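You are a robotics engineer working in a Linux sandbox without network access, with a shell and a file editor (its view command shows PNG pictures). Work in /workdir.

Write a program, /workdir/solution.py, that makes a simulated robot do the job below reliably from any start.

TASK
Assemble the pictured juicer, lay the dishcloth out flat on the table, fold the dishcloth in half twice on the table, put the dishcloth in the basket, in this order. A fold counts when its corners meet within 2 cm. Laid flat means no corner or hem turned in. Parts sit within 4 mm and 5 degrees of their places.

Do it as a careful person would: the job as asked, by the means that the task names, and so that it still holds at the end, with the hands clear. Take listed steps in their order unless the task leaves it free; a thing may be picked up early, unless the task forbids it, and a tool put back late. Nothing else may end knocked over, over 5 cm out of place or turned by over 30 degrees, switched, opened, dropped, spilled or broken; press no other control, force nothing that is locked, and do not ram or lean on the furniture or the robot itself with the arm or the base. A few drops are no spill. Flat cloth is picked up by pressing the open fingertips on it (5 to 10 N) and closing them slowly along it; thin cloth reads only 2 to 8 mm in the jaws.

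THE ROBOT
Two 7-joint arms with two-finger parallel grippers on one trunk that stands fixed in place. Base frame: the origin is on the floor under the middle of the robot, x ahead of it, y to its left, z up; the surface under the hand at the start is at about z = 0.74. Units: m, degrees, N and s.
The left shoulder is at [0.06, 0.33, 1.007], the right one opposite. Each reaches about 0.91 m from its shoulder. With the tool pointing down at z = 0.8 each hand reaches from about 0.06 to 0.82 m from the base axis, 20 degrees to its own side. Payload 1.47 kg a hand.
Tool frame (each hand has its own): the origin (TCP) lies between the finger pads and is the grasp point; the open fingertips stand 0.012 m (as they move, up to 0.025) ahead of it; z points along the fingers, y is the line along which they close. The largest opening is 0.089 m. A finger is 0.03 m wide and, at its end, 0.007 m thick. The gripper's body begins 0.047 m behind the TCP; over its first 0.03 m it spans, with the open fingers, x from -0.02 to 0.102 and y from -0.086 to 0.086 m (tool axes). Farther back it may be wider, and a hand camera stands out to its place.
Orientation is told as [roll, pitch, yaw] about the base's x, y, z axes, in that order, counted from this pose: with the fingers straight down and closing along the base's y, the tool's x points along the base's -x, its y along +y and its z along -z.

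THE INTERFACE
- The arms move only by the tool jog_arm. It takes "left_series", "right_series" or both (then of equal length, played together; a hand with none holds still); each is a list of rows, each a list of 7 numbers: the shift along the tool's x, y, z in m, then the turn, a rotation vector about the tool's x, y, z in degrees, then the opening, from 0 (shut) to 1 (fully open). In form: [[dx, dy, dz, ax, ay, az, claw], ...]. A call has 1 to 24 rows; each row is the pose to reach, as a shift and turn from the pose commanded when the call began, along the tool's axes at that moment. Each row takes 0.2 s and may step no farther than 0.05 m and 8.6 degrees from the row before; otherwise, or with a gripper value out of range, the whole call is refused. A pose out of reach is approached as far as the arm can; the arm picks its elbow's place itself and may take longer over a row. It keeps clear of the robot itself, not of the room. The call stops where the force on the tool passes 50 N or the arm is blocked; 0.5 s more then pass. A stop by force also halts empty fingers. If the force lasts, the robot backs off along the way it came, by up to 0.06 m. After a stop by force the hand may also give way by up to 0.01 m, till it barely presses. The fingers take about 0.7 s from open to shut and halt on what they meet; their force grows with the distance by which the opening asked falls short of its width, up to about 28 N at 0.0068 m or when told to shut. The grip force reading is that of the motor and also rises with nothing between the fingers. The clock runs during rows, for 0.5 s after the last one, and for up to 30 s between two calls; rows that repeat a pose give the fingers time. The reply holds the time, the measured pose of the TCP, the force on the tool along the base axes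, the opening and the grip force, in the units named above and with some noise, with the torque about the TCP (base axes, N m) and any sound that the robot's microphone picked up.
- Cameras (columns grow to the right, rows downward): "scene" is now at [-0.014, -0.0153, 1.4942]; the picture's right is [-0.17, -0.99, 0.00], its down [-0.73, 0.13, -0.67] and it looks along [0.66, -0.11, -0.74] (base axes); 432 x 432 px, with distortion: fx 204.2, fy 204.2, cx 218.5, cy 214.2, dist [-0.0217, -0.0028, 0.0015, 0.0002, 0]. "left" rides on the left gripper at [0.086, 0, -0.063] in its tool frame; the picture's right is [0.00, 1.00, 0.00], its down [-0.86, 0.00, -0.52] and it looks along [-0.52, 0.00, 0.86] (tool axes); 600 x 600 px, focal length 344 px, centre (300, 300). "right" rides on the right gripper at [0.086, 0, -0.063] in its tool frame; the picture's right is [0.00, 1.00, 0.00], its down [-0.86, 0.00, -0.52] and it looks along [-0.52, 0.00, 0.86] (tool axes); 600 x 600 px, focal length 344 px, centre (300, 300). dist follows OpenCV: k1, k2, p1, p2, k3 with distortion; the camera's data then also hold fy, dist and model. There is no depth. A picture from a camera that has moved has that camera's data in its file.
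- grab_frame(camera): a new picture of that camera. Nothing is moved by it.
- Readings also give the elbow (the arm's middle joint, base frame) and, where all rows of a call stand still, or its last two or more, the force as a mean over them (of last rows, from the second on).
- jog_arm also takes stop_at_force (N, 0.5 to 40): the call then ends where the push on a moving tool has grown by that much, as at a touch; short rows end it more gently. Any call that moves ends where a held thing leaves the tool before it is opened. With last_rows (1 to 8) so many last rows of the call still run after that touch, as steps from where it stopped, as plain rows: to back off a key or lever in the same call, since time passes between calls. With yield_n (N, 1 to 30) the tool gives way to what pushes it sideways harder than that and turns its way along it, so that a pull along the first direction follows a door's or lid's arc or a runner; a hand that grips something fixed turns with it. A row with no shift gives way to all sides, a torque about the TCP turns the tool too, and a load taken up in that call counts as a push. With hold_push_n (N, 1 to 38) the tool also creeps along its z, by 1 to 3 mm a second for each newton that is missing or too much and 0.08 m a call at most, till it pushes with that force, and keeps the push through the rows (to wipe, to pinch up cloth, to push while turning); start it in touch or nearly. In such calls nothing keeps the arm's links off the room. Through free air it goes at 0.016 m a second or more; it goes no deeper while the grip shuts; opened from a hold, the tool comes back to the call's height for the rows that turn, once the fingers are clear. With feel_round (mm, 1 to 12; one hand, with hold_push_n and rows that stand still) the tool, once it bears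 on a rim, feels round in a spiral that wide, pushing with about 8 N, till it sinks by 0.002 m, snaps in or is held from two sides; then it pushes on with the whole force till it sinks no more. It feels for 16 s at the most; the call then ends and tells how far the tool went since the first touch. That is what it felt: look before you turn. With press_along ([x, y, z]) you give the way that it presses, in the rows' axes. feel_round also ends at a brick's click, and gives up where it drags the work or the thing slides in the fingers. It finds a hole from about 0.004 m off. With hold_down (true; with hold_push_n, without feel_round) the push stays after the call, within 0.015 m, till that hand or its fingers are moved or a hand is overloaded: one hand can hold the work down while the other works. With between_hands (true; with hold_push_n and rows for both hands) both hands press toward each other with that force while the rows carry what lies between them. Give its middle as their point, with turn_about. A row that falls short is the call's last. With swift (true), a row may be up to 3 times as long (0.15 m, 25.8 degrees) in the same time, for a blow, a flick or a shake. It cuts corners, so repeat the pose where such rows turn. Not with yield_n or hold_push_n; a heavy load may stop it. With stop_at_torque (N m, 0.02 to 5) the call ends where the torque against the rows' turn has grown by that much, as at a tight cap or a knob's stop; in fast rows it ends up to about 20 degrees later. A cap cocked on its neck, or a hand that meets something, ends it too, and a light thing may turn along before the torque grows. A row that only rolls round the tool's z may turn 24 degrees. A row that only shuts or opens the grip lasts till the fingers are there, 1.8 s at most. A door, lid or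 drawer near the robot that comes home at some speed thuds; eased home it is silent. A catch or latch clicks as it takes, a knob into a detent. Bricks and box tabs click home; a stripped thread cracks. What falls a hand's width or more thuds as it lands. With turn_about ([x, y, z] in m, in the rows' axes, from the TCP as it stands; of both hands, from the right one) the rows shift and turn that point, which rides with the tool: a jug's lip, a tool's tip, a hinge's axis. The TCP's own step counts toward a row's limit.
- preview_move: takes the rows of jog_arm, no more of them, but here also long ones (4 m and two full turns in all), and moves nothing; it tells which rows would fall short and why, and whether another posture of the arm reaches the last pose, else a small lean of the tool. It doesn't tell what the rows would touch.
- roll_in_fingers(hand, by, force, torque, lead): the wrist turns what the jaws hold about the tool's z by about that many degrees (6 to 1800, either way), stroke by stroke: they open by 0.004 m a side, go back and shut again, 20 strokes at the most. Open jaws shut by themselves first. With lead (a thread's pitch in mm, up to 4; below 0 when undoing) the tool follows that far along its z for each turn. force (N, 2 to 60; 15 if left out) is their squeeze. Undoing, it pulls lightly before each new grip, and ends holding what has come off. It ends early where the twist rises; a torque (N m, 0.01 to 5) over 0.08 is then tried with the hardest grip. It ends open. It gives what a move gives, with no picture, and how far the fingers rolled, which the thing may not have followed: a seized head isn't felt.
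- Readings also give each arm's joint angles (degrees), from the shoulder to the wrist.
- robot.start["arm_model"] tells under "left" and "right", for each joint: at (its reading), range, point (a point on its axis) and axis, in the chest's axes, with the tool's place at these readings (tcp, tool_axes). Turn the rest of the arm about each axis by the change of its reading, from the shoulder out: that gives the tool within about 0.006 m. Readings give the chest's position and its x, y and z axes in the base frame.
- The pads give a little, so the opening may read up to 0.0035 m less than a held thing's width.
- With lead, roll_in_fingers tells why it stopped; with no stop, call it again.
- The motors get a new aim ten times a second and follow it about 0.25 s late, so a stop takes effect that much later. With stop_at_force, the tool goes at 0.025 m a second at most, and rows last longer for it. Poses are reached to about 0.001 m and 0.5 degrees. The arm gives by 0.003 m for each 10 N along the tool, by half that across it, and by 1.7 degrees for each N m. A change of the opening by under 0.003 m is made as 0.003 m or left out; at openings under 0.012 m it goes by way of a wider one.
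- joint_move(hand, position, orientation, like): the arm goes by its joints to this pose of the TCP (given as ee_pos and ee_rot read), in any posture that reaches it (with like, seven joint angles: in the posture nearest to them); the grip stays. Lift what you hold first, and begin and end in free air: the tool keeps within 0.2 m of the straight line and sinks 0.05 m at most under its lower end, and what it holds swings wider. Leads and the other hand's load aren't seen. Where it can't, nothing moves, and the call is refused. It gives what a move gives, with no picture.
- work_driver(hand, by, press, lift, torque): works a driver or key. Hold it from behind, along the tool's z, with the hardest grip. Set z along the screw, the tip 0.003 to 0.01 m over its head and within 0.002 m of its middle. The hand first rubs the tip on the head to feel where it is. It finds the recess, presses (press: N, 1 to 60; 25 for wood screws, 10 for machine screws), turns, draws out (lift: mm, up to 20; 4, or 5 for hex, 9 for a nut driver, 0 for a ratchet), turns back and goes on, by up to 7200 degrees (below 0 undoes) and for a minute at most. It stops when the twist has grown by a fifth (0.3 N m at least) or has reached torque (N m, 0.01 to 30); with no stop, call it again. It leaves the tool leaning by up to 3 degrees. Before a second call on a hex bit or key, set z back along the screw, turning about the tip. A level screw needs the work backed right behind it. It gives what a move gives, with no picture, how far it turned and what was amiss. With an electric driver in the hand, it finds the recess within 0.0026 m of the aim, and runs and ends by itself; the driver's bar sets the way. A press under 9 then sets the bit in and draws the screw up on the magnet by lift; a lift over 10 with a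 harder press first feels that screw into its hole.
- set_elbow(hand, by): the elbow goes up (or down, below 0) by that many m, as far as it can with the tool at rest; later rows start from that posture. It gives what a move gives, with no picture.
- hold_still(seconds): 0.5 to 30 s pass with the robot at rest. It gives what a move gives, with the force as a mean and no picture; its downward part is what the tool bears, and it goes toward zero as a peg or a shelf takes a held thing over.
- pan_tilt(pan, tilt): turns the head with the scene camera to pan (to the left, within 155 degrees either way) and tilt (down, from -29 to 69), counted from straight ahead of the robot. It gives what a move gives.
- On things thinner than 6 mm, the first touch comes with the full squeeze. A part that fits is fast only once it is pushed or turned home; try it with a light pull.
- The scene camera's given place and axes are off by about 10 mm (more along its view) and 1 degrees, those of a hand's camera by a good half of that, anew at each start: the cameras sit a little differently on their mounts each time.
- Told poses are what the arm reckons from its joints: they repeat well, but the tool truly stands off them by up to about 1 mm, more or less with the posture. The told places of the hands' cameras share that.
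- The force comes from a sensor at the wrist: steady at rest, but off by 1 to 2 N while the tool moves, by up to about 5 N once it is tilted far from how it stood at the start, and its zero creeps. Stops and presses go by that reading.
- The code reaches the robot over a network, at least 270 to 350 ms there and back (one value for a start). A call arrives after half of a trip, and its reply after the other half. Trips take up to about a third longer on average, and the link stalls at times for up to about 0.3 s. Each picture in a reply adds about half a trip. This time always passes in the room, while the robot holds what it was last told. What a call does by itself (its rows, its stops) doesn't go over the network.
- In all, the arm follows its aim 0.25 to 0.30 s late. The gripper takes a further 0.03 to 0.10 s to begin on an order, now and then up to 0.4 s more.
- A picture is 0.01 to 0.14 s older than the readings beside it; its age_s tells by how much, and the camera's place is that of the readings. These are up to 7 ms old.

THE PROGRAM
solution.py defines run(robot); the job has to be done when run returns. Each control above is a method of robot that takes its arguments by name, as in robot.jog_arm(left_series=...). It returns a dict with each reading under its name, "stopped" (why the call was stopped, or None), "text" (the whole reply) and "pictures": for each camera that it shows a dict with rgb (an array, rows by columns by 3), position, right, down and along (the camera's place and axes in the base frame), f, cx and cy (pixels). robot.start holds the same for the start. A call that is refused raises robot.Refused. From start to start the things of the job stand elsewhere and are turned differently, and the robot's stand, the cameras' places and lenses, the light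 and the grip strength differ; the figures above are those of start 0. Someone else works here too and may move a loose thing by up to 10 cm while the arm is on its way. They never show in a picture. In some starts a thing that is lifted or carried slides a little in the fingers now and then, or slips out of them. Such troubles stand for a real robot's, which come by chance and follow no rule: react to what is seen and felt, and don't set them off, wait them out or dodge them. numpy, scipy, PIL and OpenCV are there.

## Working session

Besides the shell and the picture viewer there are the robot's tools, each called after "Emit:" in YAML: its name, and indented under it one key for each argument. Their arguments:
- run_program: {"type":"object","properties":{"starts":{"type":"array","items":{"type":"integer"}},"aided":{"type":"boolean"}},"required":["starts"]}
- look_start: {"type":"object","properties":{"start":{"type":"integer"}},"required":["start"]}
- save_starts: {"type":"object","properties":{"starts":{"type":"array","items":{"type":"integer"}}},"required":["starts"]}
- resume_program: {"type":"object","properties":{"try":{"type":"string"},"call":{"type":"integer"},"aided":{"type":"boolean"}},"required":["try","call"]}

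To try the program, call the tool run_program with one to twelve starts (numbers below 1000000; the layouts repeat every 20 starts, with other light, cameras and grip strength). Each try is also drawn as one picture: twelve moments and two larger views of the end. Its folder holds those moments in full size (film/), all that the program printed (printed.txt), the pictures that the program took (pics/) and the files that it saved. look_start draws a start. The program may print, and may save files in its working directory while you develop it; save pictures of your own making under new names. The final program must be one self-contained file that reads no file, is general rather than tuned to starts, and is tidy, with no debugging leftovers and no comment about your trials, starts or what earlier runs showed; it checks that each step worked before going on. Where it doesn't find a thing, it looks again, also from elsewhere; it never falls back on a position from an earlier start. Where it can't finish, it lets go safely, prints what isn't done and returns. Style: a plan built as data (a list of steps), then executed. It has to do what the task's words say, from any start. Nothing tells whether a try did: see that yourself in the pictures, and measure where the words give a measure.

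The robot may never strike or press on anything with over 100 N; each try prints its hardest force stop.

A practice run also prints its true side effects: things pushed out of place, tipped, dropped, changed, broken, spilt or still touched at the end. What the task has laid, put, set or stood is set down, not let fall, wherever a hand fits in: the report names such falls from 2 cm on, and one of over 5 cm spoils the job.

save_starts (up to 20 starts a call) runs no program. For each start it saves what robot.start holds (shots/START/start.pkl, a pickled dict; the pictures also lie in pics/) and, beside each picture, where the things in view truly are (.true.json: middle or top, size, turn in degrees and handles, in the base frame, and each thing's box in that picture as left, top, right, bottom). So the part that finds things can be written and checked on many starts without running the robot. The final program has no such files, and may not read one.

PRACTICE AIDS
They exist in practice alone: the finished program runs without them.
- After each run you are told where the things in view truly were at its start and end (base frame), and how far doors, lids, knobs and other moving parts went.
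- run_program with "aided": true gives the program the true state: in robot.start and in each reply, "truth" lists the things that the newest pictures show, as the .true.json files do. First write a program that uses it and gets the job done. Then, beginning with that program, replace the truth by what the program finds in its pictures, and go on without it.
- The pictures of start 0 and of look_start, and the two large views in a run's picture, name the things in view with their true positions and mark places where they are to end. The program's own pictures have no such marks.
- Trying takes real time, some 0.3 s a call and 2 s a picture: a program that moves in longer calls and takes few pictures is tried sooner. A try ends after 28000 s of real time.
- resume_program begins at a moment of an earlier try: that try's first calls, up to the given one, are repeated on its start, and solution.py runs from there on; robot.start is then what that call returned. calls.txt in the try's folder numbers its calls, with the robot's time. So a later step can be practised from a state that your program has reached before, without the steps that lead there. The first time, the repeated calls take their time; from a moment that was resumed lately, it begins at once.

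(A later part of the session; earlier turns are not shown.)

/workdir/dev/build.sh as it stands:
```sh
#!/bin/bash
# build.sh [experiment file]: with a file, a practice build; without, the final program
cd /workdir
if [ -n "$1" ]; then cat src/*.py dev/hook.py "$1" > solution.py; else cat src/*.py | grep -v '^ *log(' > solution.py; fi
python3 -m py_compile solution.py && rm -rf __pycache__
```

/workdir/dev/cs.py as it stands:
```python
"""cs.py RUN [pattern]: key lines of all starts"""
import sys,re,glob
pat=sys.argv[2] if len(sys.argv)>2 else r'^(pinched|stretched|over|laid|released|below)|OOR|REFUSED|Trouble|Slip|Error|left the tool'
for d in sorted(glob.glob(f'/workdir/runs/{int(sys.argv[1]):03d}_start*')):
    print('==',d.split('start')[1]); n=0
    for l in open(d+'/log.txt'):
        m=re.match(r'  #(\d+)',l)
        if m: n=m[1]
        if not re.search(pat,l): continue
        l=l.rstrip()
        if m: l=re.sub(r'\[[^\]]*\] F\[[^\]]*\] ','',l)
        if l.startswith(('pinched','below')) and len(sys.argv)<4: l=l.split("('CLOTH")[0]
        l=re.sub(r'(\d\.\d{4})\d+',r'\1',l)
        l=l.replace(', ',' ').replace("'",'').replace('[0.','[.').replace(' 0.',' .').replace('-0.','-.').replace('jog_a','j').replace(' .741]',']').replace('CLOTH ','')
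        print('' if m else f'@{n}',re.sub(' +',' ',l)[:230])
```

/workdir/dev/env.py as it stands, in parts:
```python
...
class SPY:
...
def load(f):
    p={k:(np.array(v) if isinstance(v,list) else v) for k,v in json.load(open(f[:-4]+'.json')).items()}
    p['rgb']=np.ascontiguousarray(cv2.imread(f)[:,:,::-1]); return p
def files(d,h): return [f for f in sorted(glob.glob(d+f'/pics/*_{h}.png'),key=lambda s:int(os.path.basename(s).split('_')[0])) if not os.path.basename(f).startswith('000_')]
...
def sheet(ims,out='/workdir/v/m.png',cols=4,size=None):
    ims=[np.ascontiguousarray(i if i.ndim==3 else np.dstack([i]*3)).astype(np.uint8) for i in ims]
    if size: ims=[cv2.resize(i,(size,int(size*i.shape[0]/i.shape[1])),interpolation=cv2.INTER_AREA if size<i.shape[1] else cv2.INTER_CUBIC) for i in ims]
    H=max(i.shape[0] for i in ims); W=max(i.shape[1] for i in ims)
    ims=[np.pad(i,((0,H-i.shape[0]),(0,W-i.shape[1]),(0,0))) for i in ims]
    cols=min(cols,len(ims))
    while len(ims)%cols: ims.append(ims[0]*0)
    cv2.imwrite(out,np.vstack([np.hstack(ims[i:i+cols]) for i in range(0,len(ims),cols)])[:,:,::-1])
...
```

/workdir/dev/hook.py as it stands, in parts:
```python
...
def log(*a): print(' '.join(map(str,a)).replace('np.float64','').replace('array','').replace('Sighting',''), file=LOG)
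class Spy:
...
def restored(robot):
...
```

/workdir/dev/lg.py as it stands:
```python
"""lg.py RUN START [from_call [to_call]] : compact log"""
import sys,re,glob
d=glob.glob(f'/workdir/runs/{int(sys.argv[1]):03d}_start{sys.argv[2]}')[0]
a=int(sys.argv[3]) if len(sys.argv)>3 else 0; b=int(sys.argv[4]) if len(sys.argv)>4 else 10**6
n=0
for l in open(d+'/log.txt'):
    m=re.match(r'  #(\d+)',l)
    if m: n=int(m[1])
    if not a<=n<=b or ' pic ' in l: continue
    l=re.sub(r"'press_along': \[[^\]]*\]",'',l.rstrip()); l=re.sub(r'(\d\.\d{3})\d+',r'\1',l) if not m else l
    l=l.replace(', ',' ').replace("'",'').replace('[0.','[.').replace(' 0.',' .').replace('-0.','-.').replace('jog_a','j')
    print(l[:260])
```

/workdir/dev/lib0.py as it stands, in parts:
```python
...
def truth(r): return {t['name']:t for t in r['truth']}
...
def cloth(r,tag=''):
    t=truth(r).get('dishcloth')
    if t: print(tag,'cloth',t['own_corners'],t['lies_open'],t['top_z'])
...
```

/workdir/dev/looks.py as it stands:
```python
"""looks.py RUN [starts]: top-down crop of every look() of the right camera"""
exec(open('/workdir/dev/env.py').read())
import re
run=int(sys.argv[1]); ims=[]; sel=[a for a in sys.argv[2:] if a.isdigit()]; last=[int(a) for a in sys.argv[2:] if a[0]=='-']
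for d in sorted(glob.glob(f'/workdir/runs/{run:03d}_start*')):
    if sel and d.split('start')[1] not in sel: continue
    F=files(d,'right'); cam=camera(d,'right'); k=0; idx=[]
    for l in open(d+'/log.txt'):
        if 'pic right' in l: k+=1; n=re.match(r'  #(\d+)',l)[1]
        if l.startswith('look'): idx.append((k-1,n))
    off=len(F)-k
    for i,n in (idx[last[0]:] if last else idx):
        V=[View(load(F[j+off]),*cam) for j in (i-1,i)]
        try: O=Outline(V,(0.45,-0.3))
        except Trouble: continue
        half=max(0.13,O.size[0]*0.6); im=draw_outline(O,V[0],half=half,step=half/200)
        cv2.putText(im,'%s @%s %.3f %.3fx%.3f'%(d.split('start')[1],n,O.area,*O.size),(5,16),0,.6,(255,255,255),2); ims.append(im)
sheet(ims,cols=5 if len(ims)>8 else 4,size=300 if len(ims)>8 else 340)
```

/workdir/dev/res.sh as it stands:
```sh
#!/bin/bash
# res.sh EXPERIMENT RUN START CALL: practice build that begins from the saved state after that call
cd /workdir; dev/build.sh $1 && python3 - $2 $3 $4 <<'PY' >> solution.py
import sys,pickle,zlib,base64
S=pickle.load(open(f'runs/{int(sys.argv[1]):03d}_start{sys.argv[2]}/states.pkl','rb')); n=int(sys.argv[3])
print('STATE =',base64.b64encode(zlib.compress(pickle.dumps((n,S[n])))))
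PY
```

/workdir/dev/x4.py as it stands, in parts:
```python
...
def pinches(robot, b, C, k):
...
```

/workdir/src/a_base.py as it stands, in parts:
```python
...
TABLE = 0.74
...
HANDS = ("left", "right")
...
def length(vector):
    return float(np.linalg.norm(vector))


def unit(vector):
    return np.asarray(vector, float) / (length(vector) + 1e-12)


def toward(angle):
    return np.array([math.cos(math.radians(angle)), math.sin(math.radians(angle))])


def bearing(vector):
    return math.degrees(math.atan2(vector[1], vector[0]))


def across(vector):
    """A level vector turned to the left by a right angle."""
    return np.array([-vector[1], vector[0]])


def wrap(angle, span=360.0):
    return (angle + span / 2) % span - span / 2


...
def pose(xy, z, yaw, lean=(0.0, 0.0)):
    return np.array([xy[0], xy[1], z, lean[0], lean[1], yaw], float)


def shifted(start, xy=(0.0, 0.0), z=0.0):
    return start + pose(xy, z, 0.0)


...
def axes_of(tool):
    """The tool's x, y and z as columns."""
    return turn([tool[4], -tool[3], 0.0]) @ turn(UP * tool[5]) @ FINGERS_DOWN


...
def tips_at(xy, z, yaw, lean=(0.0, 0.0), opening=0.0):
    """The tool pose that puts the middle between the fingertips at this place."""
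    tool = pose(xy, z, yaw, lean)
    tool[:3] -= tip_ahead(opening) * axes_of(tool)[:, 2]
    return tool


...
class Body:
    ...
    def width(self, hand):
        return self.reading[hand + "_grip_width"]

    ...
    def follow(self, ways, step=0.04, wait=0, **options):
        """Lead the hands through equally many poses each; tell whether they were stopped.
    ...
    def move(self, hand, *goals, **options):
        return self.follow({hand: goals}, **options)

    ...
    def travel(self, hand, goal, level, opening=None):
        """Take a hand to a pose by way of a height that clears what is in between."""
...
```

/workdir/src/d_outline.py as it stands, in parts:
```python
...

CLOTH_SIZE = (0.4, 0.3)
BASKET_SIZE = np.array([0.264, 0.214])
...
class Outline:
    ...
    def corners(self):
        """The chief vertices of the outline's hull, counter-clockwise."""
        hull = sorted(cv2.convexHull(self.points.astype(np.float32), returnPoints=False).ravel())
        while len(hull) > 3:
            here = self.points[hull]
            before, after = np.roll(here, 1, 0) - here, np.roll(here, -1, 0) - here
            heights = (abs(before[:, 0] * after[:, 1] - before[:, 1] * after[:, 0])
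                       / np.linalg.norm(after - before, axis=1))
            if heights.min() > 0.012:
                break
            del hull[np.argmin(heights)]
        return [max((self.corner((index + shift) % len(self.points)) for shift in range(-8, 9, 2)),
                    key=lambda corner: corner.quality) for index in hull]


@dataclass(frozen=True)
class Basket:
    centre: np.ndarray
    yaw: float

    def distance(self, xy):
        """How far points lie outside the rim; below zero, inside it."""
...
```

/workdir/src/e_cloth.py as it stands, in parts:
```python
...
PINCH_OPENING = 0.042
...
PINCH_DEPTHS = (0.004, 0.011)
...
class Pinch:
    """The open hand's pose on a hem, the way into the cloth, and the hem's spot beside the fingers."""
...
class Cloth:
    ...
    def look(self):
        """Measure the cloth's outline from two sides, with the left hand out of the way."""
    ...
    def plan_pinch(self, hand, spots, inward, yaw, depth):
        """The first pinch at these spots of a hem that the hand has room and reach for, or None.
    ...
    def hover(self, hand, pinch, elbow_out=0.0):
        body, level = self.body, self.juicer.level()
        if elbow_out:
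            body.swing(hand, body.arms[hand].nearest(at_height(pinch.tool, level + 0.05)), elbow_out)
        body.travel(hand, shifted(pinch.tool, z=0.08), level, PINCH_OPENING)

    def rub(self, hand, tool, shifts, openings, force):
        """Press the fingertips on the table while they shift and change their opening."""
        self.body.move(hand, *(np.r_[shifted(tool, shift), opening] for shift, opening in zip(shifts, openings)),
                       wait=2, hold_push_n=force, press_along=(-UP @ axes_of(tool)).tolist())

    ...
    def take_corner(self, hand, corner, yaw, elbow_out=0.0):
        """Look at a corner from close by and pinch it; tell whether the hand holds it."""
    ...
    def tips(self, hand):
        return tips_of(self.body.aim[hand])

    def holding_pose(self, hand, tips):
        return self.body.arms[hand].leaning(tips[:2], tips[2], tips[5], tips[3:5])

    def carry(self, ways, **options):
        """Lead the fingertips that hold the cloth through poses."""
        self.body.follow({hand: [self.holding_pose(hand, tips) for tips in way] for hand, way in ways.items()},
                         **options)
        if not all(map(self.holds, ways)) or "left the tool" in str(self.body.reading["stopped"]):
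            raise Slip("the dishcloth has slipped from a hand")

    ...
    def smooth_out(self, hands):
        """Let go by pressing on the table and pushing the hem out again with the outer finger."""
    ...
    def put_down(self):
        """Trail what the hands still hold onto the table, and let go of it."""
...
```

View /workdir/v/m.png

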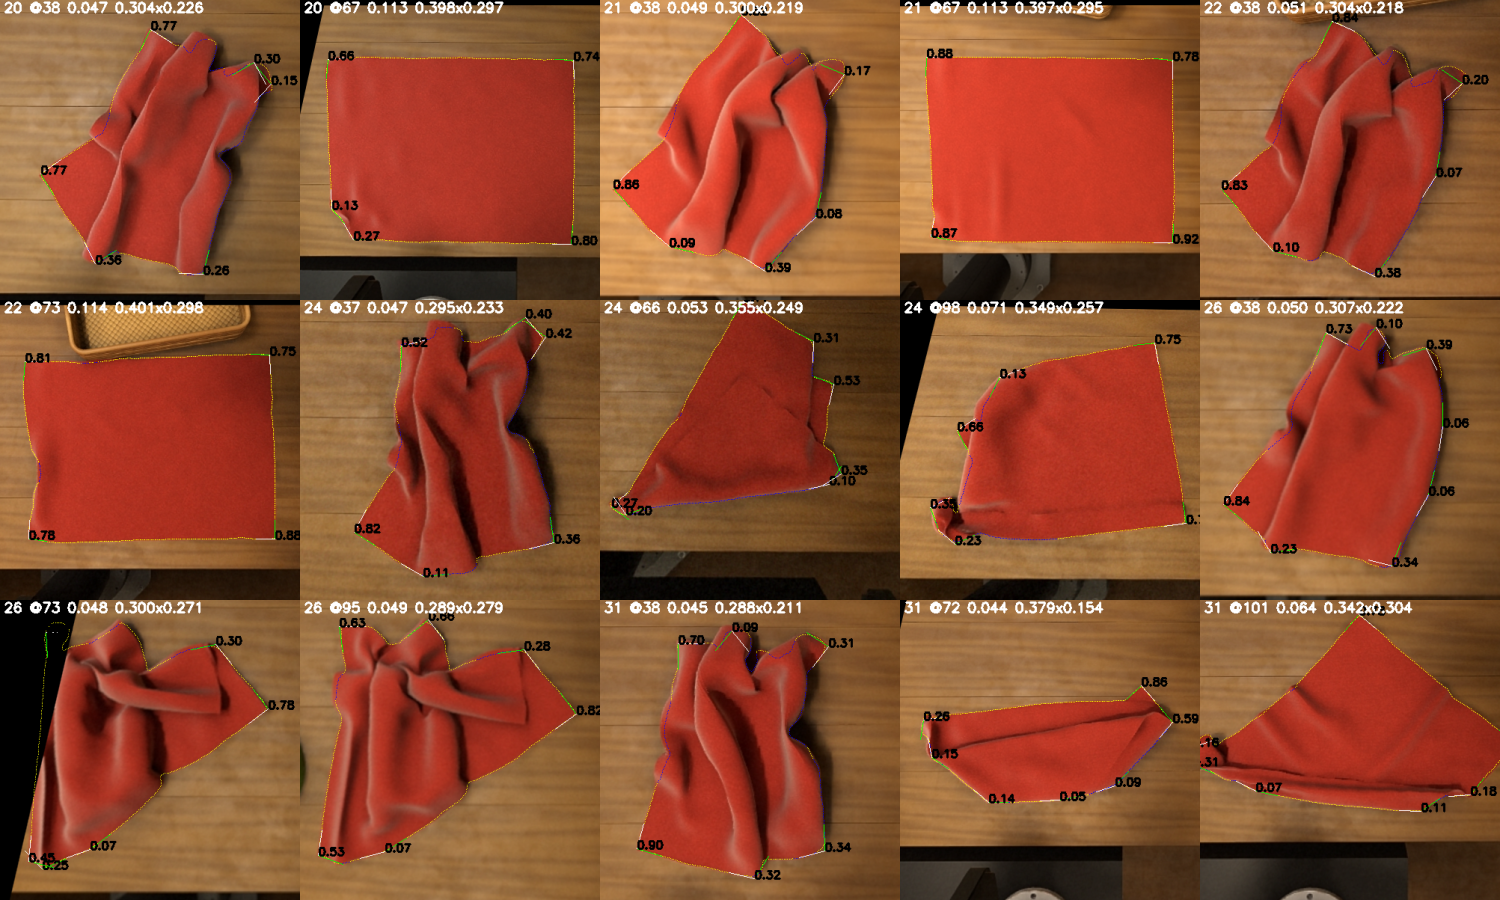

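```bash
cd /workdir && python3 - <<'EOF'
p='src/d_outline.py'; s=open(p).read()
s=s.replace("CLOTH_SIZE = (0.4, 0.3)","CLOTH_SIZE = (0.396, 0.294)")
s=s.replace('''                    key=lambda corner: corner.quality) for index in hull]
''','''                    key=lambda corner: corner.quality) for index in hull]

    @cached_property
    def quad(self):
        """The corners at the near left, the near right, the far right and the far left."""
        askew = wrap(bearing(self.lengthwise), 90)
        return [max(self.corners, key=lambda corner: corner.place @ toward(askew + angle))
                for angle in (135, 225, 315, 45)]
''')
open(p,'w').write(s)
p='src/e_cloth.py'; s=open(p).read()
s+='''
    # Folding

    def fold_over(self, targets, lean=30):
        """Carry the pinched spots of a hem over to their targets and let them go there."""
        body, ways, opened, away = self.body, {}, {}, {}
        for hand, target in targets.items():
            pinch, start = self.pinches[hand], self.tips(hand)
            end = pose(target - (pinch.place - pinch.hem), TABLE + 0.012, start[5], -lean * pinch.inward)
            arch = 0.36 * length(end[:2] - start[:2])
            ways[hand] = [shifted(start + (end - start) * (1 - math.cos(angle)) / 2, z=arch * math.sin(angle))
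                          for angle in np.linspace(0, math.pi, 15)[1:]]
            tool = self.holding_pose(hand, end)
            outward = axes_of(tool)[:, 1] * np.sign(-axes_of(tool)[:2, 1] @ pinch.inward)
            opened[hand] = [np.r_[tool + np.r_[PINCH_OPENING / 2 * outward, 0, 0, 0], PINCH_OPENING]]
            away[hand] = [shifted(opened[hand][0][:6], 0.06 * pinch.inward, 0.06)]
        self.carry(ways, step=0.02, wait=2)
        log("over", SPY.cloth(), [w[-1] for w in ways.values()])
        SPY.snap()
        body.follow(opened, step=0.004, wait=2)
        log("opened", SPY.cloth())
        SPY.snap()
        body.follow(away, step=0.012)
        log("released", SPY.cloth())

    def fold_lengthwise(self):
        """Fold the far hem onto the near one with both hands."""
        near_left, near_right, far_right, far_left = self.outline.quad
        targets = {}
        for hand, corner, partner in (("right", far_right, near_right), ("left", far_left, near_left)):
            if not self.take_corner(hand, corner, 90):
                return self.put_down()
            pinch = self.pinches[hand]
            along = across(pinch.inward)
            targets[hand] = partner.place + along * (along @ (pinch.hem - corner.place))
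        self.fold_over(targets)

    def fold_across(self):
        """Fold the left end onto the right one with the right hand."""
        near_left, near_right, far_right, far_left = (corner.place for corner in self.outline.quad)
        spot, target = (near_left + far_left) / 2, (near_right + far_right) / 2
        pinch = self.plan_pinch("right", [spot], unit(target - spot), 180, PINCH_DEPTHS[0])
        self.hover("right", pinch)
        if self.pinch("right", pinch):
            self.fold_over({"right": target})
'''
open(p,'w').write(s)
p='dev/hook.py'; s=open(p).read()
s+='''SNAP = []
def _snap(s):
    for cam in SNAP: s.grab_frame(camera=cam)
Spy.snap = _snap
'''
open(p,'w').write(s)
EOF
cat > dev/x5.py <<'EOF'
def experiment(robot):
    b, J, C = restored(robot)
    C.fold_lengthwise(); C.look(); C.fold_across(); C.look()
EOF
dev/res.sh dev/x5.py 19 21 67
```

```text
(no output)
```

Emit:
resume_program:
  try: "runs/019_start21"
  call: 67
  aided: true

```text
start 21: the program ran to its end; ended at 246 s after 36 calls; force stops 0; side effects: none; picture: runs/020_start21/film.png
truly, at the start (base frame, m): juicer stand middle [0.459, 0.149, 0.754], turned 21.0 degrees; juice cup middle [0.63, 0.479, 0.781], turned 11.0 degrees; pip strainer middle [0.454, 0.47, 0.757], turned -89.0 degrees; pulp sieve middle [0.651, 0.135, 0.753], turned 15.0 degrees; lemon cone middle [0.52, 0.352, 0.771], turned -89.0 degrees; dust dome middle [0.638, 0.334, 0.778], turned -89.0 degrees; lime cone middle [0.461, 0.302, 0.761], turned -89.0 degrees; dome grip middle [0.425, 0.365, 0.755], turned -89.0 degrees; dishcloth middle [0.515, -0.263, 0.755], its own corners [[0.676, -0.249, 0.741], [0.618, -0.372, 0.741], [0.367, -0.291, 0.741], [0.464,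 -0.093, 0.741]], 44% lying open; table top [0.735, 0.315, 0.74], turned 90.0 degrees; linen tray top [0.839, -0.284, 0.745], turned -103.0 degrees; draining tray middle [0.544, 0.404, 0.746], turned -89.0 degrees
truly, at the end (base frame, m): juicer stand middle [0.459, 0.149, 0.754], turned 21.0 degrees; juice cup middle [0.63, 0.479, 0.781], turned 11.0 degrees; pip strainer middle [0.454, 0.47, 0.757], turned -89.0 degrees; pulp sieve middle [0.651, 0.135, 0.753], turned 15.0 degrees; lemon cone middle [0.52, 0.352, 0.771], turned -89.0 degrees; dust dome middle [0.638, 0.334, 0.778], turned -89.0 degrees; lime cone middle [0.461, 0.302, 0.761], turned -89.0 degrees; dome grip middle [0.425, 0.365, 0.755], turned -89.0 degrees; dishcloth middle [0.432, -0.403, 0.748], its own corners [[0.39, -0.502, 0.764], [0.422, -0.499, 0.745], [0.349, -0.5, 0.743], [0.484, -0.313, 0.752]], 26% lying open; table top [0.735, 0.315, 0.74], turned 90.0 degrees; linen tray top [0.839, -0.284, 0.745], turned -103.0 degrees
```

```bash
cd /workdir && python3 dev/looks.py 20; python3 dev/lg.py 20 21 | grep -v "joint\|pic" | cut -c1-230
```

```text
  #68 160.5 j 16  r [.6191 -.4745 .845] [.1 .0 85.6] F[.1 .1 .4] w0.0424
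below right [ .642  -.492] [ .642 -.493] .8 (CLOTH [[.649 -.098 .741] [.643 -.493 .741] [.351 -.494 .742] [.361 -.104 .741]] 1.0 .747)
  #70 162.9 j 5  r [.6192 -.4756 .7769] [.2 .0 86.1] F[.3 -.2 .1] w0.0424
  #71 168.0 j 21 {hold_push_n: 7} r [.6006 -.4749 .7658] [-.5 .2 86.2] F[2.04 -.06 6.79] w0.0023
  #72 169.2 j 2  r [.5973 -.4739 .7731] [.0 .1 86.2] F[-.1 -.2 .1] w0.0023
pinched right .002 (CLOTH [[.659 -.115 .741] [.616 -.477 .741] [.355 -.502 .742] [.364 -.108 .741]] .93 .766)
  #73 174.9 j 24  l [.6043 -.1008 .9413] [.1 5.9 91.2] F[.5 -.6 -.3] w0.0421
  #74 177.1 j 3  l [.6225 -.1136 .8463] [.0 6.0 91.2] F[.2 -.3 -.3] w0.0421
below left [ .646 -.099] [ .659 -.115] .87 (CLOTH [[.659 -.115 .741] [.616 -.477 .741] [.355 -.502 .742] [.364 -.108 .741]] .93 .766)
  #76 180.3 j 5  l [.6339 -.1259 .7784] [.1 12.2 87.3] F[.2 -.2 -.4] w0.0421
  #77 185.3 j 21 {hold_push_n: 7} l [.6154 -.1252 .7685] [-.6 12.0 87.4] F[1.58 -.46 6.58] w0.0023
  #78 186.5 j 2  l [.6127 -.1218 .7733] [.0 11.9 87.4] F[.4 -.8 -.4] w0.0023
pinched left .002 (CLOTH [[.614 -.108 .745] [.616 -.476 .741] [.353 -.499 .741] [.37 -.103 .741]] .88 .765)
  #79 192.2 j 24  l [.392 -.1396 .7743] [-30.0 -.1 87.1] F[.51 -.4 -.14] w0.0023 r [.3848 -.4799 .7711] [-29.9 .0 86.1] F[.92 -.04 .0] w0.0023
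over (CLOTH [[.406 -.121 .753] [.417 -.482 .754] [.345 -.503 .742] [.369 -.111 .741]] .51 .762) [([ .397 -.481  .752  29.929  -2.062 86.058]) ([ .405 -.140  .752  29.966 -1.411 87.4   ])]
  #80 195.3 j 8  l [.4105 -.1403 .7849] [-29.9 .2 87.4] F[.4 -.15 -.25] w0.0416 r [.4026 -.4814 .7808] [-29.9 .1 86.1] F[.94 .02 .18] w0.0416
opened (CLOTH [[.424 -.116 .745] [.44 -.481 .749] [.345 -.504 .742] [.368 -.112 .741]] .51 .765)
  #81 197.8 j 8  l [.3506 -.1374 .845] [-29.9 .3 87.4] F[.2 -.2 -.6] w0.0416 r [.3421 -.4772 .8405] [-30.2 -.3 85.9] F[.9 .0 .1] w0.0416
released (CLOTH [[.424 -.116 .745] [.44 -.481 .749] [.345 -.504 .742] [.368 -.112 .741]] .51 .765)
  #82 200.2 j 8  l [.3501 -.1364 1.1198] [-29.8 .2 87.3] F[.7 -.4 -.5] w0.0416
  #84 205.5 j 8  r [.3432 -.4766 1.1003] [-30.0 .1 86.0] F[1.1 -.3 .2] w0.0416
  #86 209.4 j 3  r [.4528 -.377 1.1] [.0 16.1 -179.9] F[.58 .03 .14] w0.0889
look (OUT area .057 whole 1 size .398 .148 [(0.345 -.503 .88) (0.491 -.513 .76) (0.509 -.118 .83) (0.368 -.115 .82)] (CLOTH [[.424 -.116 .745] [.44 -.481 .749] [.345 -.504 .742] [.368 -.112 .741]] .51 .765))
  #90 216.5 j 9  r [.4378 -.1412 .8442] [.2 .0 177.1] F[.1 .2 .1] w0.0424
  #91 218.2 j 4  r [.4383 -.1421 .7759] [.2 -.1 177.1] F[.2 .2 .1] w0.0424
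  #92 223.2 j 21 {hold_push_n: 7} r [.4385 -.1605 .7671] [-.3 .3 177.0] F[-.05 2.2 6.99] w0.0031
  #93 224.4 j 2  r [.4362 -.1626 .7749] [-.1 .1 177.0] F[.1 .0 .1] w0.0031
pinched right .003 (CLOTH [[.419 -.156 .759] [.437 -.473 .751] [.344 -.495 .742] [.37 -.122 .744]] .49 .775)
  #94 230.2 j 24  r [.4207 -.46 .8202] [-28.3 .1 177.0] F[.2 -.1 .0] w0.0031
  #95 232.2 j 6  r [.4198 -.4752 .7735] [-29.9 .1 177.0] F[.05 .55 2.2] w0.0031
over (CLOTH [[.403 -.463 .763] [.422 -.497 .748] [.35 -.5 .744] [.483 -.314 .753]] .25 .782) [([  .420  -.462   .752    1.616  29.956 176.911])]
  #96 234.6 j 8  r [.4209 -.4573 .7831] [-29.8 .0 176.9] F[.5 -.24 -.07] w0.0424
opened (CLOTH [[.406 -.443 .776] [.421 -.498 .75] [.349 -.5 .743] [.484 -.313 .752]] .26 .787)
  #97 237.1 j 8  r [.4173 -.5166 .8431] [-29.9 .0 176.9] F[.4 .1 -.3] w0.0424
released (CLOTH [[.39 -.502 .764] [.422 -.499 .745] [.349 -.5 .743] [.484 -.313 .752]] .26 .786)
  #98 239.5 j 8  r [.4172 -.5168 1.0982] [-29.8 .0 176.9] F[.3 -.1 -.5] w0.0424
  #100 243.1 j 3  r [.382 -.3931 1.0999] [-.1 16.0 179.9] F[.46 -.01 .01] w0.0889
look (OUT area .027 whole 1 size .197 .149 [(0.348 -.497 .38) (0.494 -.508 .82) (0.503 -.331 .42) (0.355 -.317 .68)] (CLOTH [[.39 -.502 .764] [.422 -.499 .745] [.349 -.5 .743] [.484 -.313 .752]] .26 .786))
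wall 143 sim 245.3
```

View /workdir/v/m.png

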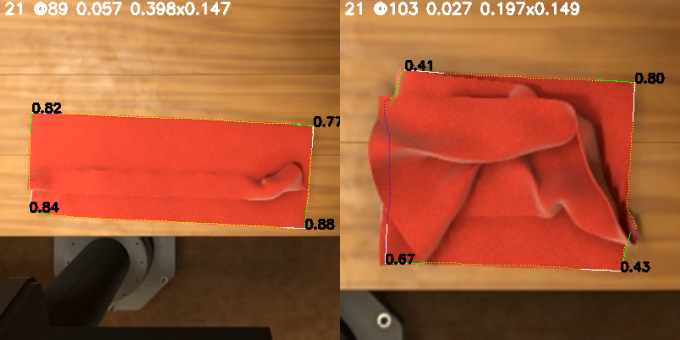

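```bash
cd /workdir && cat >> dev/hook.py <<'EOF'
def true_corners(): return np.array(SPY.truth['dishcloth']['own_corners'])
def try_pinch(b, C, hand, spot, inward, yaw, inner, opening, lean, force, steps=12):
    yaw = yaw + wrap(bearing(across(inward)) - yaw, 180)
    tool = tips_at(spot + (inner - opening / 2) * inward, TABLE + 0.0006, yaw, lean * inward, opening)
    b.move(hand, np.r_[shifted(tool, z=0.04), opening], shifted(tool, z=0.012), step=0.02, wait=1)
    shares = np.r_[np.zeros(7), np.linspace(0, 1, steps)]
    C.rub(hand, b.aim[hand], np.outer(shares, opening / 2 * inward), opening * (1 - shares), force)
    lifted = shifted(tool, opening / 2 * inward, 0.012)
    for _ in range(2):
        if not b.move(hand, np.r_[lifted, 0], wait=1): break
    C.pinches[hand] = Pinch(tips_at(spot + (inner - PINCH_OPENING / 2) * inward, TABLE, yaw, (0, 0), PINCH_OPENING), inward, spot)
    return lifted
EOF
cat > dev/x6.py <<'EOF'
def experiment(robot):
    b, J, C = restored(robot); robot.grab_frame(camera='right')
    first = True
    for inner, opening, lean, force in [(.036,.04,0,7),(.036,.04,3,7),(.036,.04,6,7),(.028,.032,3,7),(.028,.032,6,7),(.028,.032,3,12),(.022,.026,4,10),(.030,.026,0,12),(.036,.032,0,12),(.046,.042,0,12)]:
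        c = true_corners()[:, :2]; inward = unit(c[2] - c[1]); spot = c[1] + 0.016 * unit(c[0] - c[1])
        if first: b.travel('right', pose(spot, 0.84, 90), 0.973, opening); first = False
        try_pinch(b, C, 'right', spot, inward, 90, inner, opening, lean, force)
        robot.grab_frame(camera='right'); d = true_corners()
        log('RES', inner, opening, lean, force, 'w', b.width('right'), 'tail', round(float((C.tips('right')[:2] - d[1, :2]) @ inward), 4), 'z', d[1, 2], robot.truth['dishcloth']['top_z'])
        b.move('right', shifted(b.aim['right'], z=-0.006)); C.smooth_out(['right'])
        log('RES   back', true_corners()[1] - np.r_[c[1], .741])
EOF
dev/res.sh dev/x6.py 19 21 67
```

```text
(no output)
```

Emit:
resume_program:
  try: "runs/019_start21"
  call: 67
  aided: true

```text
start 21: the program ran to its end; ended at 317 s after 73 calls; force stops 0; side effects: none; picture: runs/021_start21/film.png
truly, at the start (base frame, m): juicer stand middle [0.459, 0.149, 0.754], turned 21.0 degrees; juice cup middle [0.63, 0.479, 0.781], turned 11.0 degrees; pip strainer middle [0.454, 0.47, 0.757], turned -89.0 degrees; pulp sieve middle [0.651, 0.135, 0.753], turned 15.0 degrees; lemon cone middle [0.52, 0.352, 0.771], turned -89.0 degrees; dust dome middle [0.638, 0.334, 0.778], turned -89.0 degrees; lime cone middle [0.461, 0.302, 0.761], turned -89.0 degrees; dome grip middle [0.425, 0.365, 0.755], turned -89.0 degrees; dishcloth middle [0.515, -0.263, 0.755], its own corners [[0.676, -0.249, 0.741], [0.618, -0.372, 0.741], [0.367, -0.291, 0.741], [0.464, -0.093, 0.741]], 44% lying open; table top [0.735, 0.315, 0.74], turned 90.0 degrees; linen tray top [0.839, -0.284, 0.745], turned -103.0 degrees; draining tray middle [0.544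, 0.404, 0.746], turned -89.0 degrees
truly, at the end (base frame, m): juicer stand middle [0.459, 0.149, 0.754], turned 21.0 degrees; juice cup middle [0.63, 0.479, 0.781], turned 11.0 degrees; pip strainer middle [0.454, 0.47, 0.757], turned -89.0 degrees; pulp sieve middle [0.651, 0.135, 0.753], turned 15.0 degrees; lemon cone middle [0.52, 0.352, 0.771], turned -89.0 degrees; dust dome middle [0.638, 0.334, 0.778], turned -89.0 degrees; lime cone middle [0.461, 0.302, 0.761], turned -89.0 degrees; dome grip middle [0.425, 0.365, 0.755], turned -89.0 degrees; dishcloth middle [0.541, -0.329, 0.741], its own corners [[0.665, -0.119, 0.741], [0.672, -0.493, 0.741], [0.428, -0.546, 0.742], [0.372, -0.154, 0.741]], 96% lying open; table top [0.735, 0.315, 0.74], turned 90.0 degrees; linen tray top [0.839, -0.284, 0.745], turned -103.0 degrees; basket middle [0.839, -0.284, 0.76], turned -103.0 degrees
```

```bash
cd /workdir && cat > dev/grips.py <<'EOF'
"""grips.py RUN START cam [from]: crops round the fingertips"""
exec(open('/workdir/dev/env.py').read())
d=f'/workdir/runs/{int(sys.argv[1]):03d}_start{sys.argv[2]}'; F=files(d,sys.argv[3])[int(sys.argv[4]) if len(sys.argv)>4 else 0:]
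sheet([np.clip(load(f)['rgb'][270:500,185:415]*1.3,0,255) for f in F],cols=5,size=260)
EOF
grep RES runs/021_start21/log.txt; python3 dev/grips.py 21 21 right -10
```

```text
RES 0.036 0.04 0 7 w 0.0023 tail 0.0007 z 0.749 0.767
RES   back [0.    0.001 0.   ]
RES 0.036 0.04 3 7 w 0.0023 tail 0.0016 z 0.749 0.766
RES   back [-0.019  0.002  0.   ]
RES 0.036 0.04 6 7 w 0.0029 tail 0.0015 z 0.754 0.769
RES   back [-0.03  -0.002  0.   ]
RES 0.028 0.032 3 7 w 0.0 tail 0.0054 z 0.741 0.77
RES   back [0.017 0.    0.   ]
RES 0.028 0.032 6 7 w 0.0 tail 0.0017 z 0.741 0.76
RES   back [0.011 0.    0.   ]
RES 0.028 0.032 3 12 w 0.0 tail 0.0209 z 0.741 0.758
RES   back [0.021 0.001 0.   ]
RES 0.022 0.026 4 10 w 0.0005 tail 0.0064 z 0.741 0.758
RES   back [0.02  0.005 0.   ]
RES 0.03 0.026 0 12 w 0.0 tail 0.0129 z 0.741 0.763
RES   back [ 0.001 -0.001  0.   ]
RES 0.036 0.032 0 12 w 0.0021 tail 0.0014 z 0.741 0.762
RES   back [ 0.    -0.002  0.   ]
RES 0.046 0.042 0 12 w 0.0029 tail 0.0153 z 0.741 0.766
RES   back [ 0.008 -0.004  0.   ]
```

View /workdir/v/m.png

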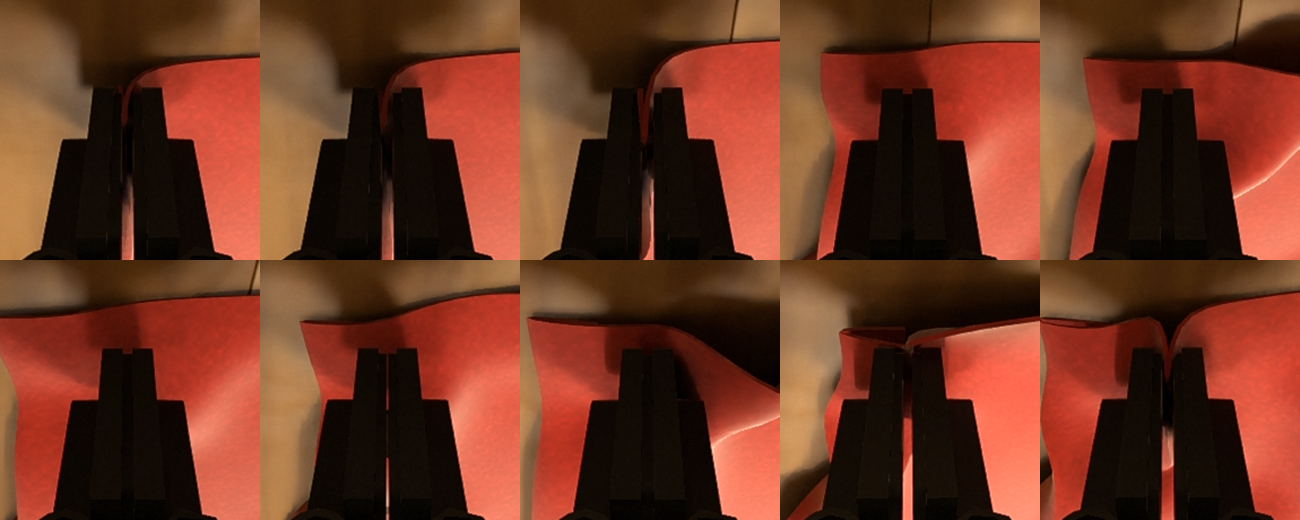

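```bash
cd /workdir && sed -i 's/^PINCH_DEPTHS = .*/PINCH_DEPTHS = (-0.005, 0.002)/' src/e_cloth.py && cat > dev/x5.py <<'EOF'
def experiment(robot):
    b, J, C = restored(robot); SNAP.append('right')
    C.fold_lengthwise(); C.look(); C.fold_across(); C.look()
EOF
dev/res.sh dev/x5.py 19 21 67
```

```text
(no output)
```

Emit:
resume_program:
  try: "runs/019_start21"
  call: 67
  aided: true

```text
start 21: the program ran to its end; ended at 254 s after 41 calls; force stops 0; side effects: none; picture: runs/022_start21/film.png
truly, at the start (base frame, m): juicer stand middle [0.459, 0.149, 0.754], turned 21.0 degrees; juice cup middle [0.63, 0.479, 0.781], turned 11.0 degrees; pip strainer middle [0.454, 0.47, 0.757], turned -89.0 degrees; pulp sieve middle [0.651, 0.135, 0.753], turned 15.0 degrees; lemon cone middle [0.52, 0.352, 0.771], turned -89.0 degrees; dust dome middle [0.638, 0.334, 0.778], turned -89.0 degrees; lime cone middle [0.461, 0.302, 0.761], turned -89.0 degrees; dome grip middle [0.425, 0.365, 0.755], turned -89.0 degrees; dishcloth middle [0.515, -0.263, 0.755], its own corners [[0.676, -0.249, 0.741], [0.618, -0.372, 0.741], [0.367, -0.291, 0.741], [0.464, -0.093, 0.741]], 44% lying open; table top [0.735, 0.315, 0.74], turned 90.0 degrees; linen tray top [0.839, -0.284, 0.745], turned -103.0 degrees; draining tray middle [0.544, 0.404, 0.746], turned -89.0 degrees
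truly, at the end (base frame, m): juicer stand middle [0.459, 0.149, 0.754], turned 21.0 degrees; juice cup middle [0.63, 0.479, 0.781], turned 11.0 degrees; pip strainer middle [0.454, 0.47, 0.757], turned -89.0 degrees; pulp sieve middle [0.651, 0.135, 0.753], turned 15.0 degrees; lemon cone middle [0.52, 0.352, 0.771], turned -89.0 degrees; dust dome middle [0.638, 0.334, 0.778], turned -89.0 degrees; lime cone middle [0.461, 0.302, 0.761], turned -89.0 degrees; dome grip middle [0.425, 0.365, 0.755], turned -89.0 degrees; dishcloth middle [0.426, -0.387, 0.748], its own corners [[0.409, -0.462, 0.776], [0.421, -0.495, 0.745], [0.349, -0.495, 0.742], [0.462, -0.29, 0.76]], 28% lying open; table top [0.735, 0.315, 0.74], turned 90.0 degrees; linen tray top [0.839, -0.284, 0.745], turned -103.0 degrees
```

```bash
cd /workdir && python3 dev/looks.py 22; cp v/m.png v/a.png; python3 dev/cs.py 22 '^(pinched|over|opened|released|look|SLIP)|OOR|REFUSED|Trouble|Slip|Error|left the tool' x | cut -c1-200; python3 - <<'EOF'
import cv2,glob,numpy as np
F=sorted(glob.glob('runs/022_start21/pics/*_right.png')); print([f[-13:] for f in F])
a=cv2.imread('v/a.png'); ims=[cv2.resize(cv2.imread(F[i])[200:540,130:470],(340,340)) for i in (-8,-7,-4,-3)]
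cv2.imwrite('v/m.png',np.vstack([np.hstack([a[:340,:340],*ims[:2]]),np.hstack([a[:340,340:680],*ims[2:]])]))
EOF
```

```text
== 21
@72 pinched right .0023 ([[.65 -.1] [.607 -.49 .749] [.353 -.496 .742] [.361 -.104]] .97 .766)
@78 pinched left .0023 ([[.614 -.099 .746] [.607 -.491 .749] [.353 -.496 .742] [.362 -.103]] .93 .765)
@80 over ([[.398 -.109 .753] [.387 -.495 .751] [.349 -.496 .742] [.362 -.104]] .51 .766) [([ .3881 -.479 .752 29.9692 -1.358 87.4055]) ([ .3977 -.1248 .752 30. -.0028 89.8 ])]
@82 opened ([[.418 -.106 .745] [.411 -.497 .746] [.349 -.496 .742] [.363 -.104]] .51 .761)
@84 released ([[.418 -.106 .745] [.411 -.497 .746] [.349 -.496 .742] [.363 -.104]] .51 .761)
@92 look (OUT area .0572 whole 1 size .398 .148 [(0.349 -.496 .86) (0.494 -.503 .75) (0.505 -.107 .82) (0.363 -.107 .84)] ([[.418 -.106 .745] [.411 -.497 .746] [.349 -.496 .742] [.363 -.104]] .51 .761
@96 pinched right .0029 ([[.413 -.141 .76] [.413 -.494 .746] [.349 -.494 .742] [.361 -.107]] .5 .772)
@98 over ([[.401 -.466 .763] [.42 -.495 .747] [.349 -.494 .742] [.462 -.29 .76]] .28 .773) [([ .4226 -.4623 .752 .9438 29.9852 178.1972])]
@100 opened ([[.407 -.457 .778] [.421 -.495 .745] [.349 -.495 .742] [.462 -.29 .76]] .28 .787)
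@102 released ([[.409 -.462 .776] [.421 -.495 .745] [.349 -.495 .742] [.462 -.29 .76]] .28 .785)
@108 look (OUT area .0303 whole 1 size .230 .156 [(0.348 -.493 .71) (0.494 -.502 .74) (0.499 -.311 .54) (0.357 -.267 .5)] ([[.409 -.462 .776] [.421 -.495 .745] [.349 -.495 .742] [.462 -.29 .76]] .28 .
['090_right.png', '092_right.png', '107_right.png', '109_right.png', '118_right.png', '120_right.png', '128_right.png', '131_right.png', '136_right.png', '138_right.png']
```

View /workdir/v/m.png

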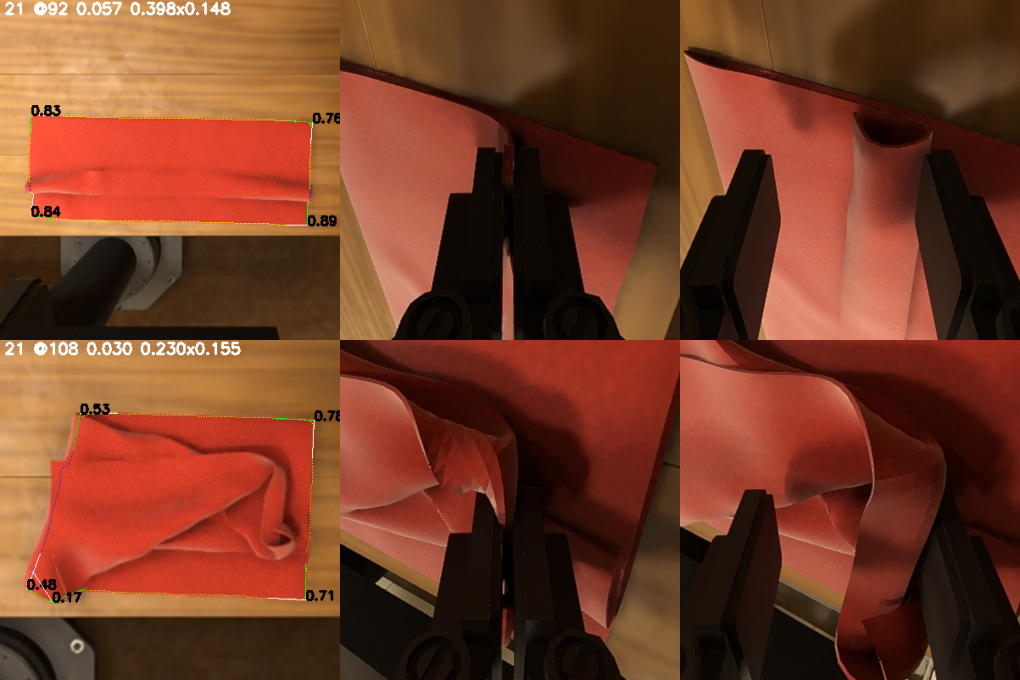

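```bash
cd /workdir && cat > dev/x7.py <<'EOF'
LEAN, HEIGHT, OPEN, WIPE, FORCE, AHEAD = 0, 0.0042, 0.014, 0.055, 0, 0.0
def experiment(robot):
    b, J, C = restored(robot); SNAP.append('right'); robot.grab_frame(camera='right')
    nl, nr, fr, fl = (c.place for c in C.outline.quad); ways = {}
    for hand, corner, partner in (("right", fr, nr), ("left", fl, nl)):
        pinch, start = C.pinches[hand], C.tips(hand); along = across(pinch.inward)
        target = partner + along * (along @ (pinch.hem - corner))
        end = pose(target - (pinch.place - pinch.hem) + AHEAD * pinch.inward, TABLE + HEIGHT, start[5], -LEAN * pinch.inward)
        arch = 0.36 * length(end[:2] - start[:2])
        ways[hand] = [shifted(start + (end - start) * (1 - math.cos(a)) / 2, z=arch * math.sin(a)) for a in np.linspace(0, math.pi, 15)[1:]]
    C.carry(ways, step=0.02, wait=2); log('over', SPY.cloth()); SPY.snap()
    n = {h: C.pinches[h].inward for h in HANDS}
    b.follow({h: [np.r_[shifted(b.aim[h], OPEN / 2 * n[h]), OPEN]] for h in HANDS}, step=0.003, wait=2); log('opened', SPY.cloth()); SPY.snap()
    for k in range(3):
        b.follow({h: [shifted(b.aim[h], WIPE / 3 * n[h])] for h in HANDS}, step=0.005, **({'hold_push_n': FORCE} if FORCE else {})); log('opened', SPY.cloth(), b.force('right')); SPY.snap()
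    b.follow({h: [shifted(b.aim[h], 0.01 * n[h], 0.06)] for h in HANDS}, step=0.015); log('released', SPY.cloth())
    C.look()
EOF
cat > dev/snaps.sh <<'EOF'
#!/bin/bash
# snaps.sh RUN START N: key lines, the last look and the N right-camera pictures before it
cd /workdir; python3 dev/looks.py $1 $2 -1; python3 dev/cs.py $1 '^(pinched|over|opened|released|RES|SLIP)|OOR|REFUSED|Trouble|Slip|Error|left the tool' x | cut -c1-200
python3 - $1 $2 $3 <<'PY'
import cv2,glob,numpy as np,sys
F=sorted(glob.glob(f'runs/{int(sys.argv[1]):03d}_start{sys.argv[2]}/pics/*_right.png')); n=int(sys.argv[3])
ims=[cv2.resize(cv2.imread(f)[220:520,150:450],(230,230)) for f in F[-2-n:-2]]+[cv2.resize(cv2.imread('v/m.png'),(230,230),interpolation=cv2.INTER_AREA)]
cv2.imwrite('v/m.png',np.hstack(ims))
PY
EOF
chmod +x dev/snaps.sh; dev/res.sh dev/x7.py 22 21 78
```

```text
(no output)
```

Emit:
resume_program:
  try: "runs/022_start21"
  call: 78
  aided: true

```text
start 21: the program ran to its end; ended at 220 s after 21 calls; force stops 0; side effects: none; picture: runs/023_start21/film.png
truly, at the start (base frame, m): juicer stand middle [0.459, 0.149, 0.754], turned 21.0 degrees; juice cup middle [0.63, 0.479, 0.781], turned 11.0 degrees; pip strainer middle [0.454, 0.47, 0.757], turned -89.0 degrees; pulp sieve middle [0.651, 0.135, 0.753], turned 15.0 degrees; lemon cone middle [0.52, 0.352, 0.771], turned -89.0 degrees; dust dome middle [0.638, 0.334, 0.778], turned -89.0 degrees; lime cone middle [0.461, 0.302, 0.761], turned -89.0 degrees; dome grip middle [0.425, 0.365, 0.755], turned -89.0 degrees; dishcloth middle [0.515, -0.263, 0.755], its own corners [[0.676, -0.249, 0.741], [0.618, -0.372, 0.741], [0.367, -0.291, 0.741], [0.464, -0.093, 0.741]], 44% lying open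; table top [0.735, 0.315, 0.74], turned 90.0 degrees; linen tray top [0.839, -0.284, 0.745], turned -103.0 degrees; draining tray middle [0.544, 0.404, 0.746], turned -89.0 degrees
truly, at the end (base frame, m): juicer stand middle [0.459, 0.149, 0.754], turned 21.0 degrees; juice cup middle [0.63, 0.479, 0.781], turned 11.0 degrees; pip strainer middle [0.454, 0.47, 0.757], turned -89.0 degrees; pulp sieve middle [0.651, 0.135, 0.753], turned 15.0 degrees; lemon cone middle [0.52, 0.352, 0.771], turned -89.0 degrees; dust dome middle [0.638, 0.334, 0.778], turned -89.0 degrees; lime cone middle [0.461, 0.302, 0.761], turned -89.0 degrees; dome grip middle [0.425, 0.365, 0.755], turned -89.0 degrees; dishcloth middle [0.382, -0.3, 0.741], its own corners [[0.361, -0.106, 0.746], [0.356, -0.492, 0.746], [0.313, -0.489, 0.711], [0.315, -0.105, 0.732]], 48% lying open; table top [0.735, 0.315, 0.74], turned 90.0 degrees; linen tray top [0.839, -0.284, 0.745], turned -103.0 degrees; basket middle [0.839, -0.284, 0.76], turned -103.0 degrees
```

```bash
cd /workdir && dev/snaps.sh 23 21 5
```

```text
== 21
@81 over ([[.399 -.109 .747] [.387 -.494 .746] [.349 -.496 .742] [.365 -.101]] .51 .762)
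@83 opened ([[.397 -.108 .746] [.386 -.493 .746] [.349 -.496 .742] [.361 -.102]] .51 .76)
@85 opened ([[.379 -.108 .745] [.368 -.491 .746] [.336 -.492] [.349 -.105]] .51 .759) [ .3 -.2 . ]
@87 opened ([[.36 -.108 .745] [.35 -.491 .746] [.318 -.492 .738] [.331 -.105]] .5 .76) [.2 .1 . ]
@89 opened ([[.342 -.108 .746] [.332 -.489 .746] [.303 -.49 .727] [.316 -.105 .732]] .49 .761) [.4 .3 .2]
@91 released ([[.361 -.106 .746] [.356 -.492 .746] [.312 -.489 .711] [.315 -.105 .732]] .48 .761)
```

View /workdir/v/m.png

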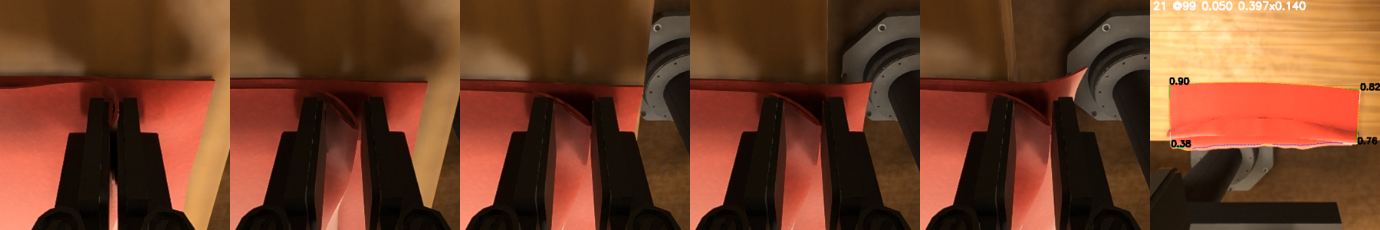

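```bash
cd /workdir && sed -i '1s/.*/LEAN, HEIGHT, OPEN, WIPE, FORCE, AHEAD = 0, 0.008, 0.04, 0.054, 0, 0.0/' dev/x7.py && dev/res.sh dev/x7.py 22 21 78
```

```text
(no output)
```

Emit:
resume_program:
  try: "runs/022_start21"
  call: 78
  aided: true

```text
start 21: the program ran to its end; ended at 220 s after 20 calls; force stops 0; side effects: none; picture: runs/024_start21/film.png
truly, at the start (base frame, m): juicer stand middle [0.459, 0.149, 0.754], turned 21.0 degrees; juice cup middle [0.63, 0.479, 0.781], turned 11.0 degrees; pip strainer middle [0.454, 0.47, 0.757], turned -89.0 degrees; pulp sieve middle [0.651, 0.135, 0.753], turned 15.0 degrees; lemon cone middle [0.52, 0.352, 0.771], turned -89.0 degrees; dust dome middle [0.638, 0.334, 0.778], turned -89.0 degrees; lime cone middle [0.461, 0.302, 0.761], turned -89.0 degrees; dome grip middle [0.425, 0.365, 0.755], turned -89.0 degrees; dishcloth middle [0.515, -0.263, 0.755], its own corners [[0.676, -0.249, 0.741], [0.618, -0.372, 0.741], [0.367, -0.291, 0.741], [0.464, -0.093, 0.741]], 44% lying open; table top [0.735, 0.315, 0.74], turned 90.0 degrees; linen tray top [0.839, -0.284, 0.745], turned -103.0 degrees; draining tray middle [0.544, 0.404, 0.746], turned -89.0 degrees
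truly, at the end (base frame, m): juicer stand middle [0.459, 0.149, 0.754], turned 21.0 degrees; juice cup middle [0.63, 0.479, 0.781], turned 11.0 degrees; pip strainer middle [0.454, 0.47, 0.757], turned -89.0 degrees; pulp sieve middle [0.651, 0.135, 0.753], turned 15.0 degrees; lemon cone middle [0.52, 0.352, 0.771], turned -89.0 degrees; dust dome middle [0.638, 0.334, 0.778], turned -89.0 degrees; lime cone middle [0.461, 0.302, 0.761], turned -89.0 degrees; dome grip middle [0.425, 0.365, 0.755], turned -89.0 degrees; dishcloth middle [0.422, -0.301, 0.742], its own corners [[0.366, -0.108, 0.76], [0.347, -0.49, 0.75], [0.348, -0.495, 0.741], [0.361, -0.103, 0.741]], 51% lying open; table top [0.735, 0.315, 0.74], turned 90.0 degrees; linen tray top [0.839, -0.284, 0.745], turned -103.0 degrees; basket middle [0.839, -0.284, 0.76], turned -103.0 degrees
```

```bash
cd /workdir && dev/snaps.sh 24 21 5
```

```text
== 21
@80 over ([[.399 -.109 .749] [.388 -.494 .747] [.349 -.496 .743] [.365 -.101]] .51 .765)
@82 opened ([[.398 -.107 .748] [.388 -.494 .747] [.349 -.496 .742] [.361 -.103]] .51 .762)
@84 opened ([[.391 -.108 .751] [.381 -.491 .746] [.347 -.495] [.361 -.103]] .51 .761) [ . .2 -.4]
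@86 opened ([[.379 -.108 .761] [.369 -.489 .762] [.348 -.495] [.361 -.103]] .51 .762) [.2 . .1]
@88 opened ([[.366 -.108 .76] [.347 -.49 .75] [.348 -.495] [.361 -.103]] .51 .76) [ .3 -.1 -.2]
@90 released ([[.366 -.108 .76] [.347 -.49 .75] [.348 -.495] [.361 -.103]] .51 .76)
```

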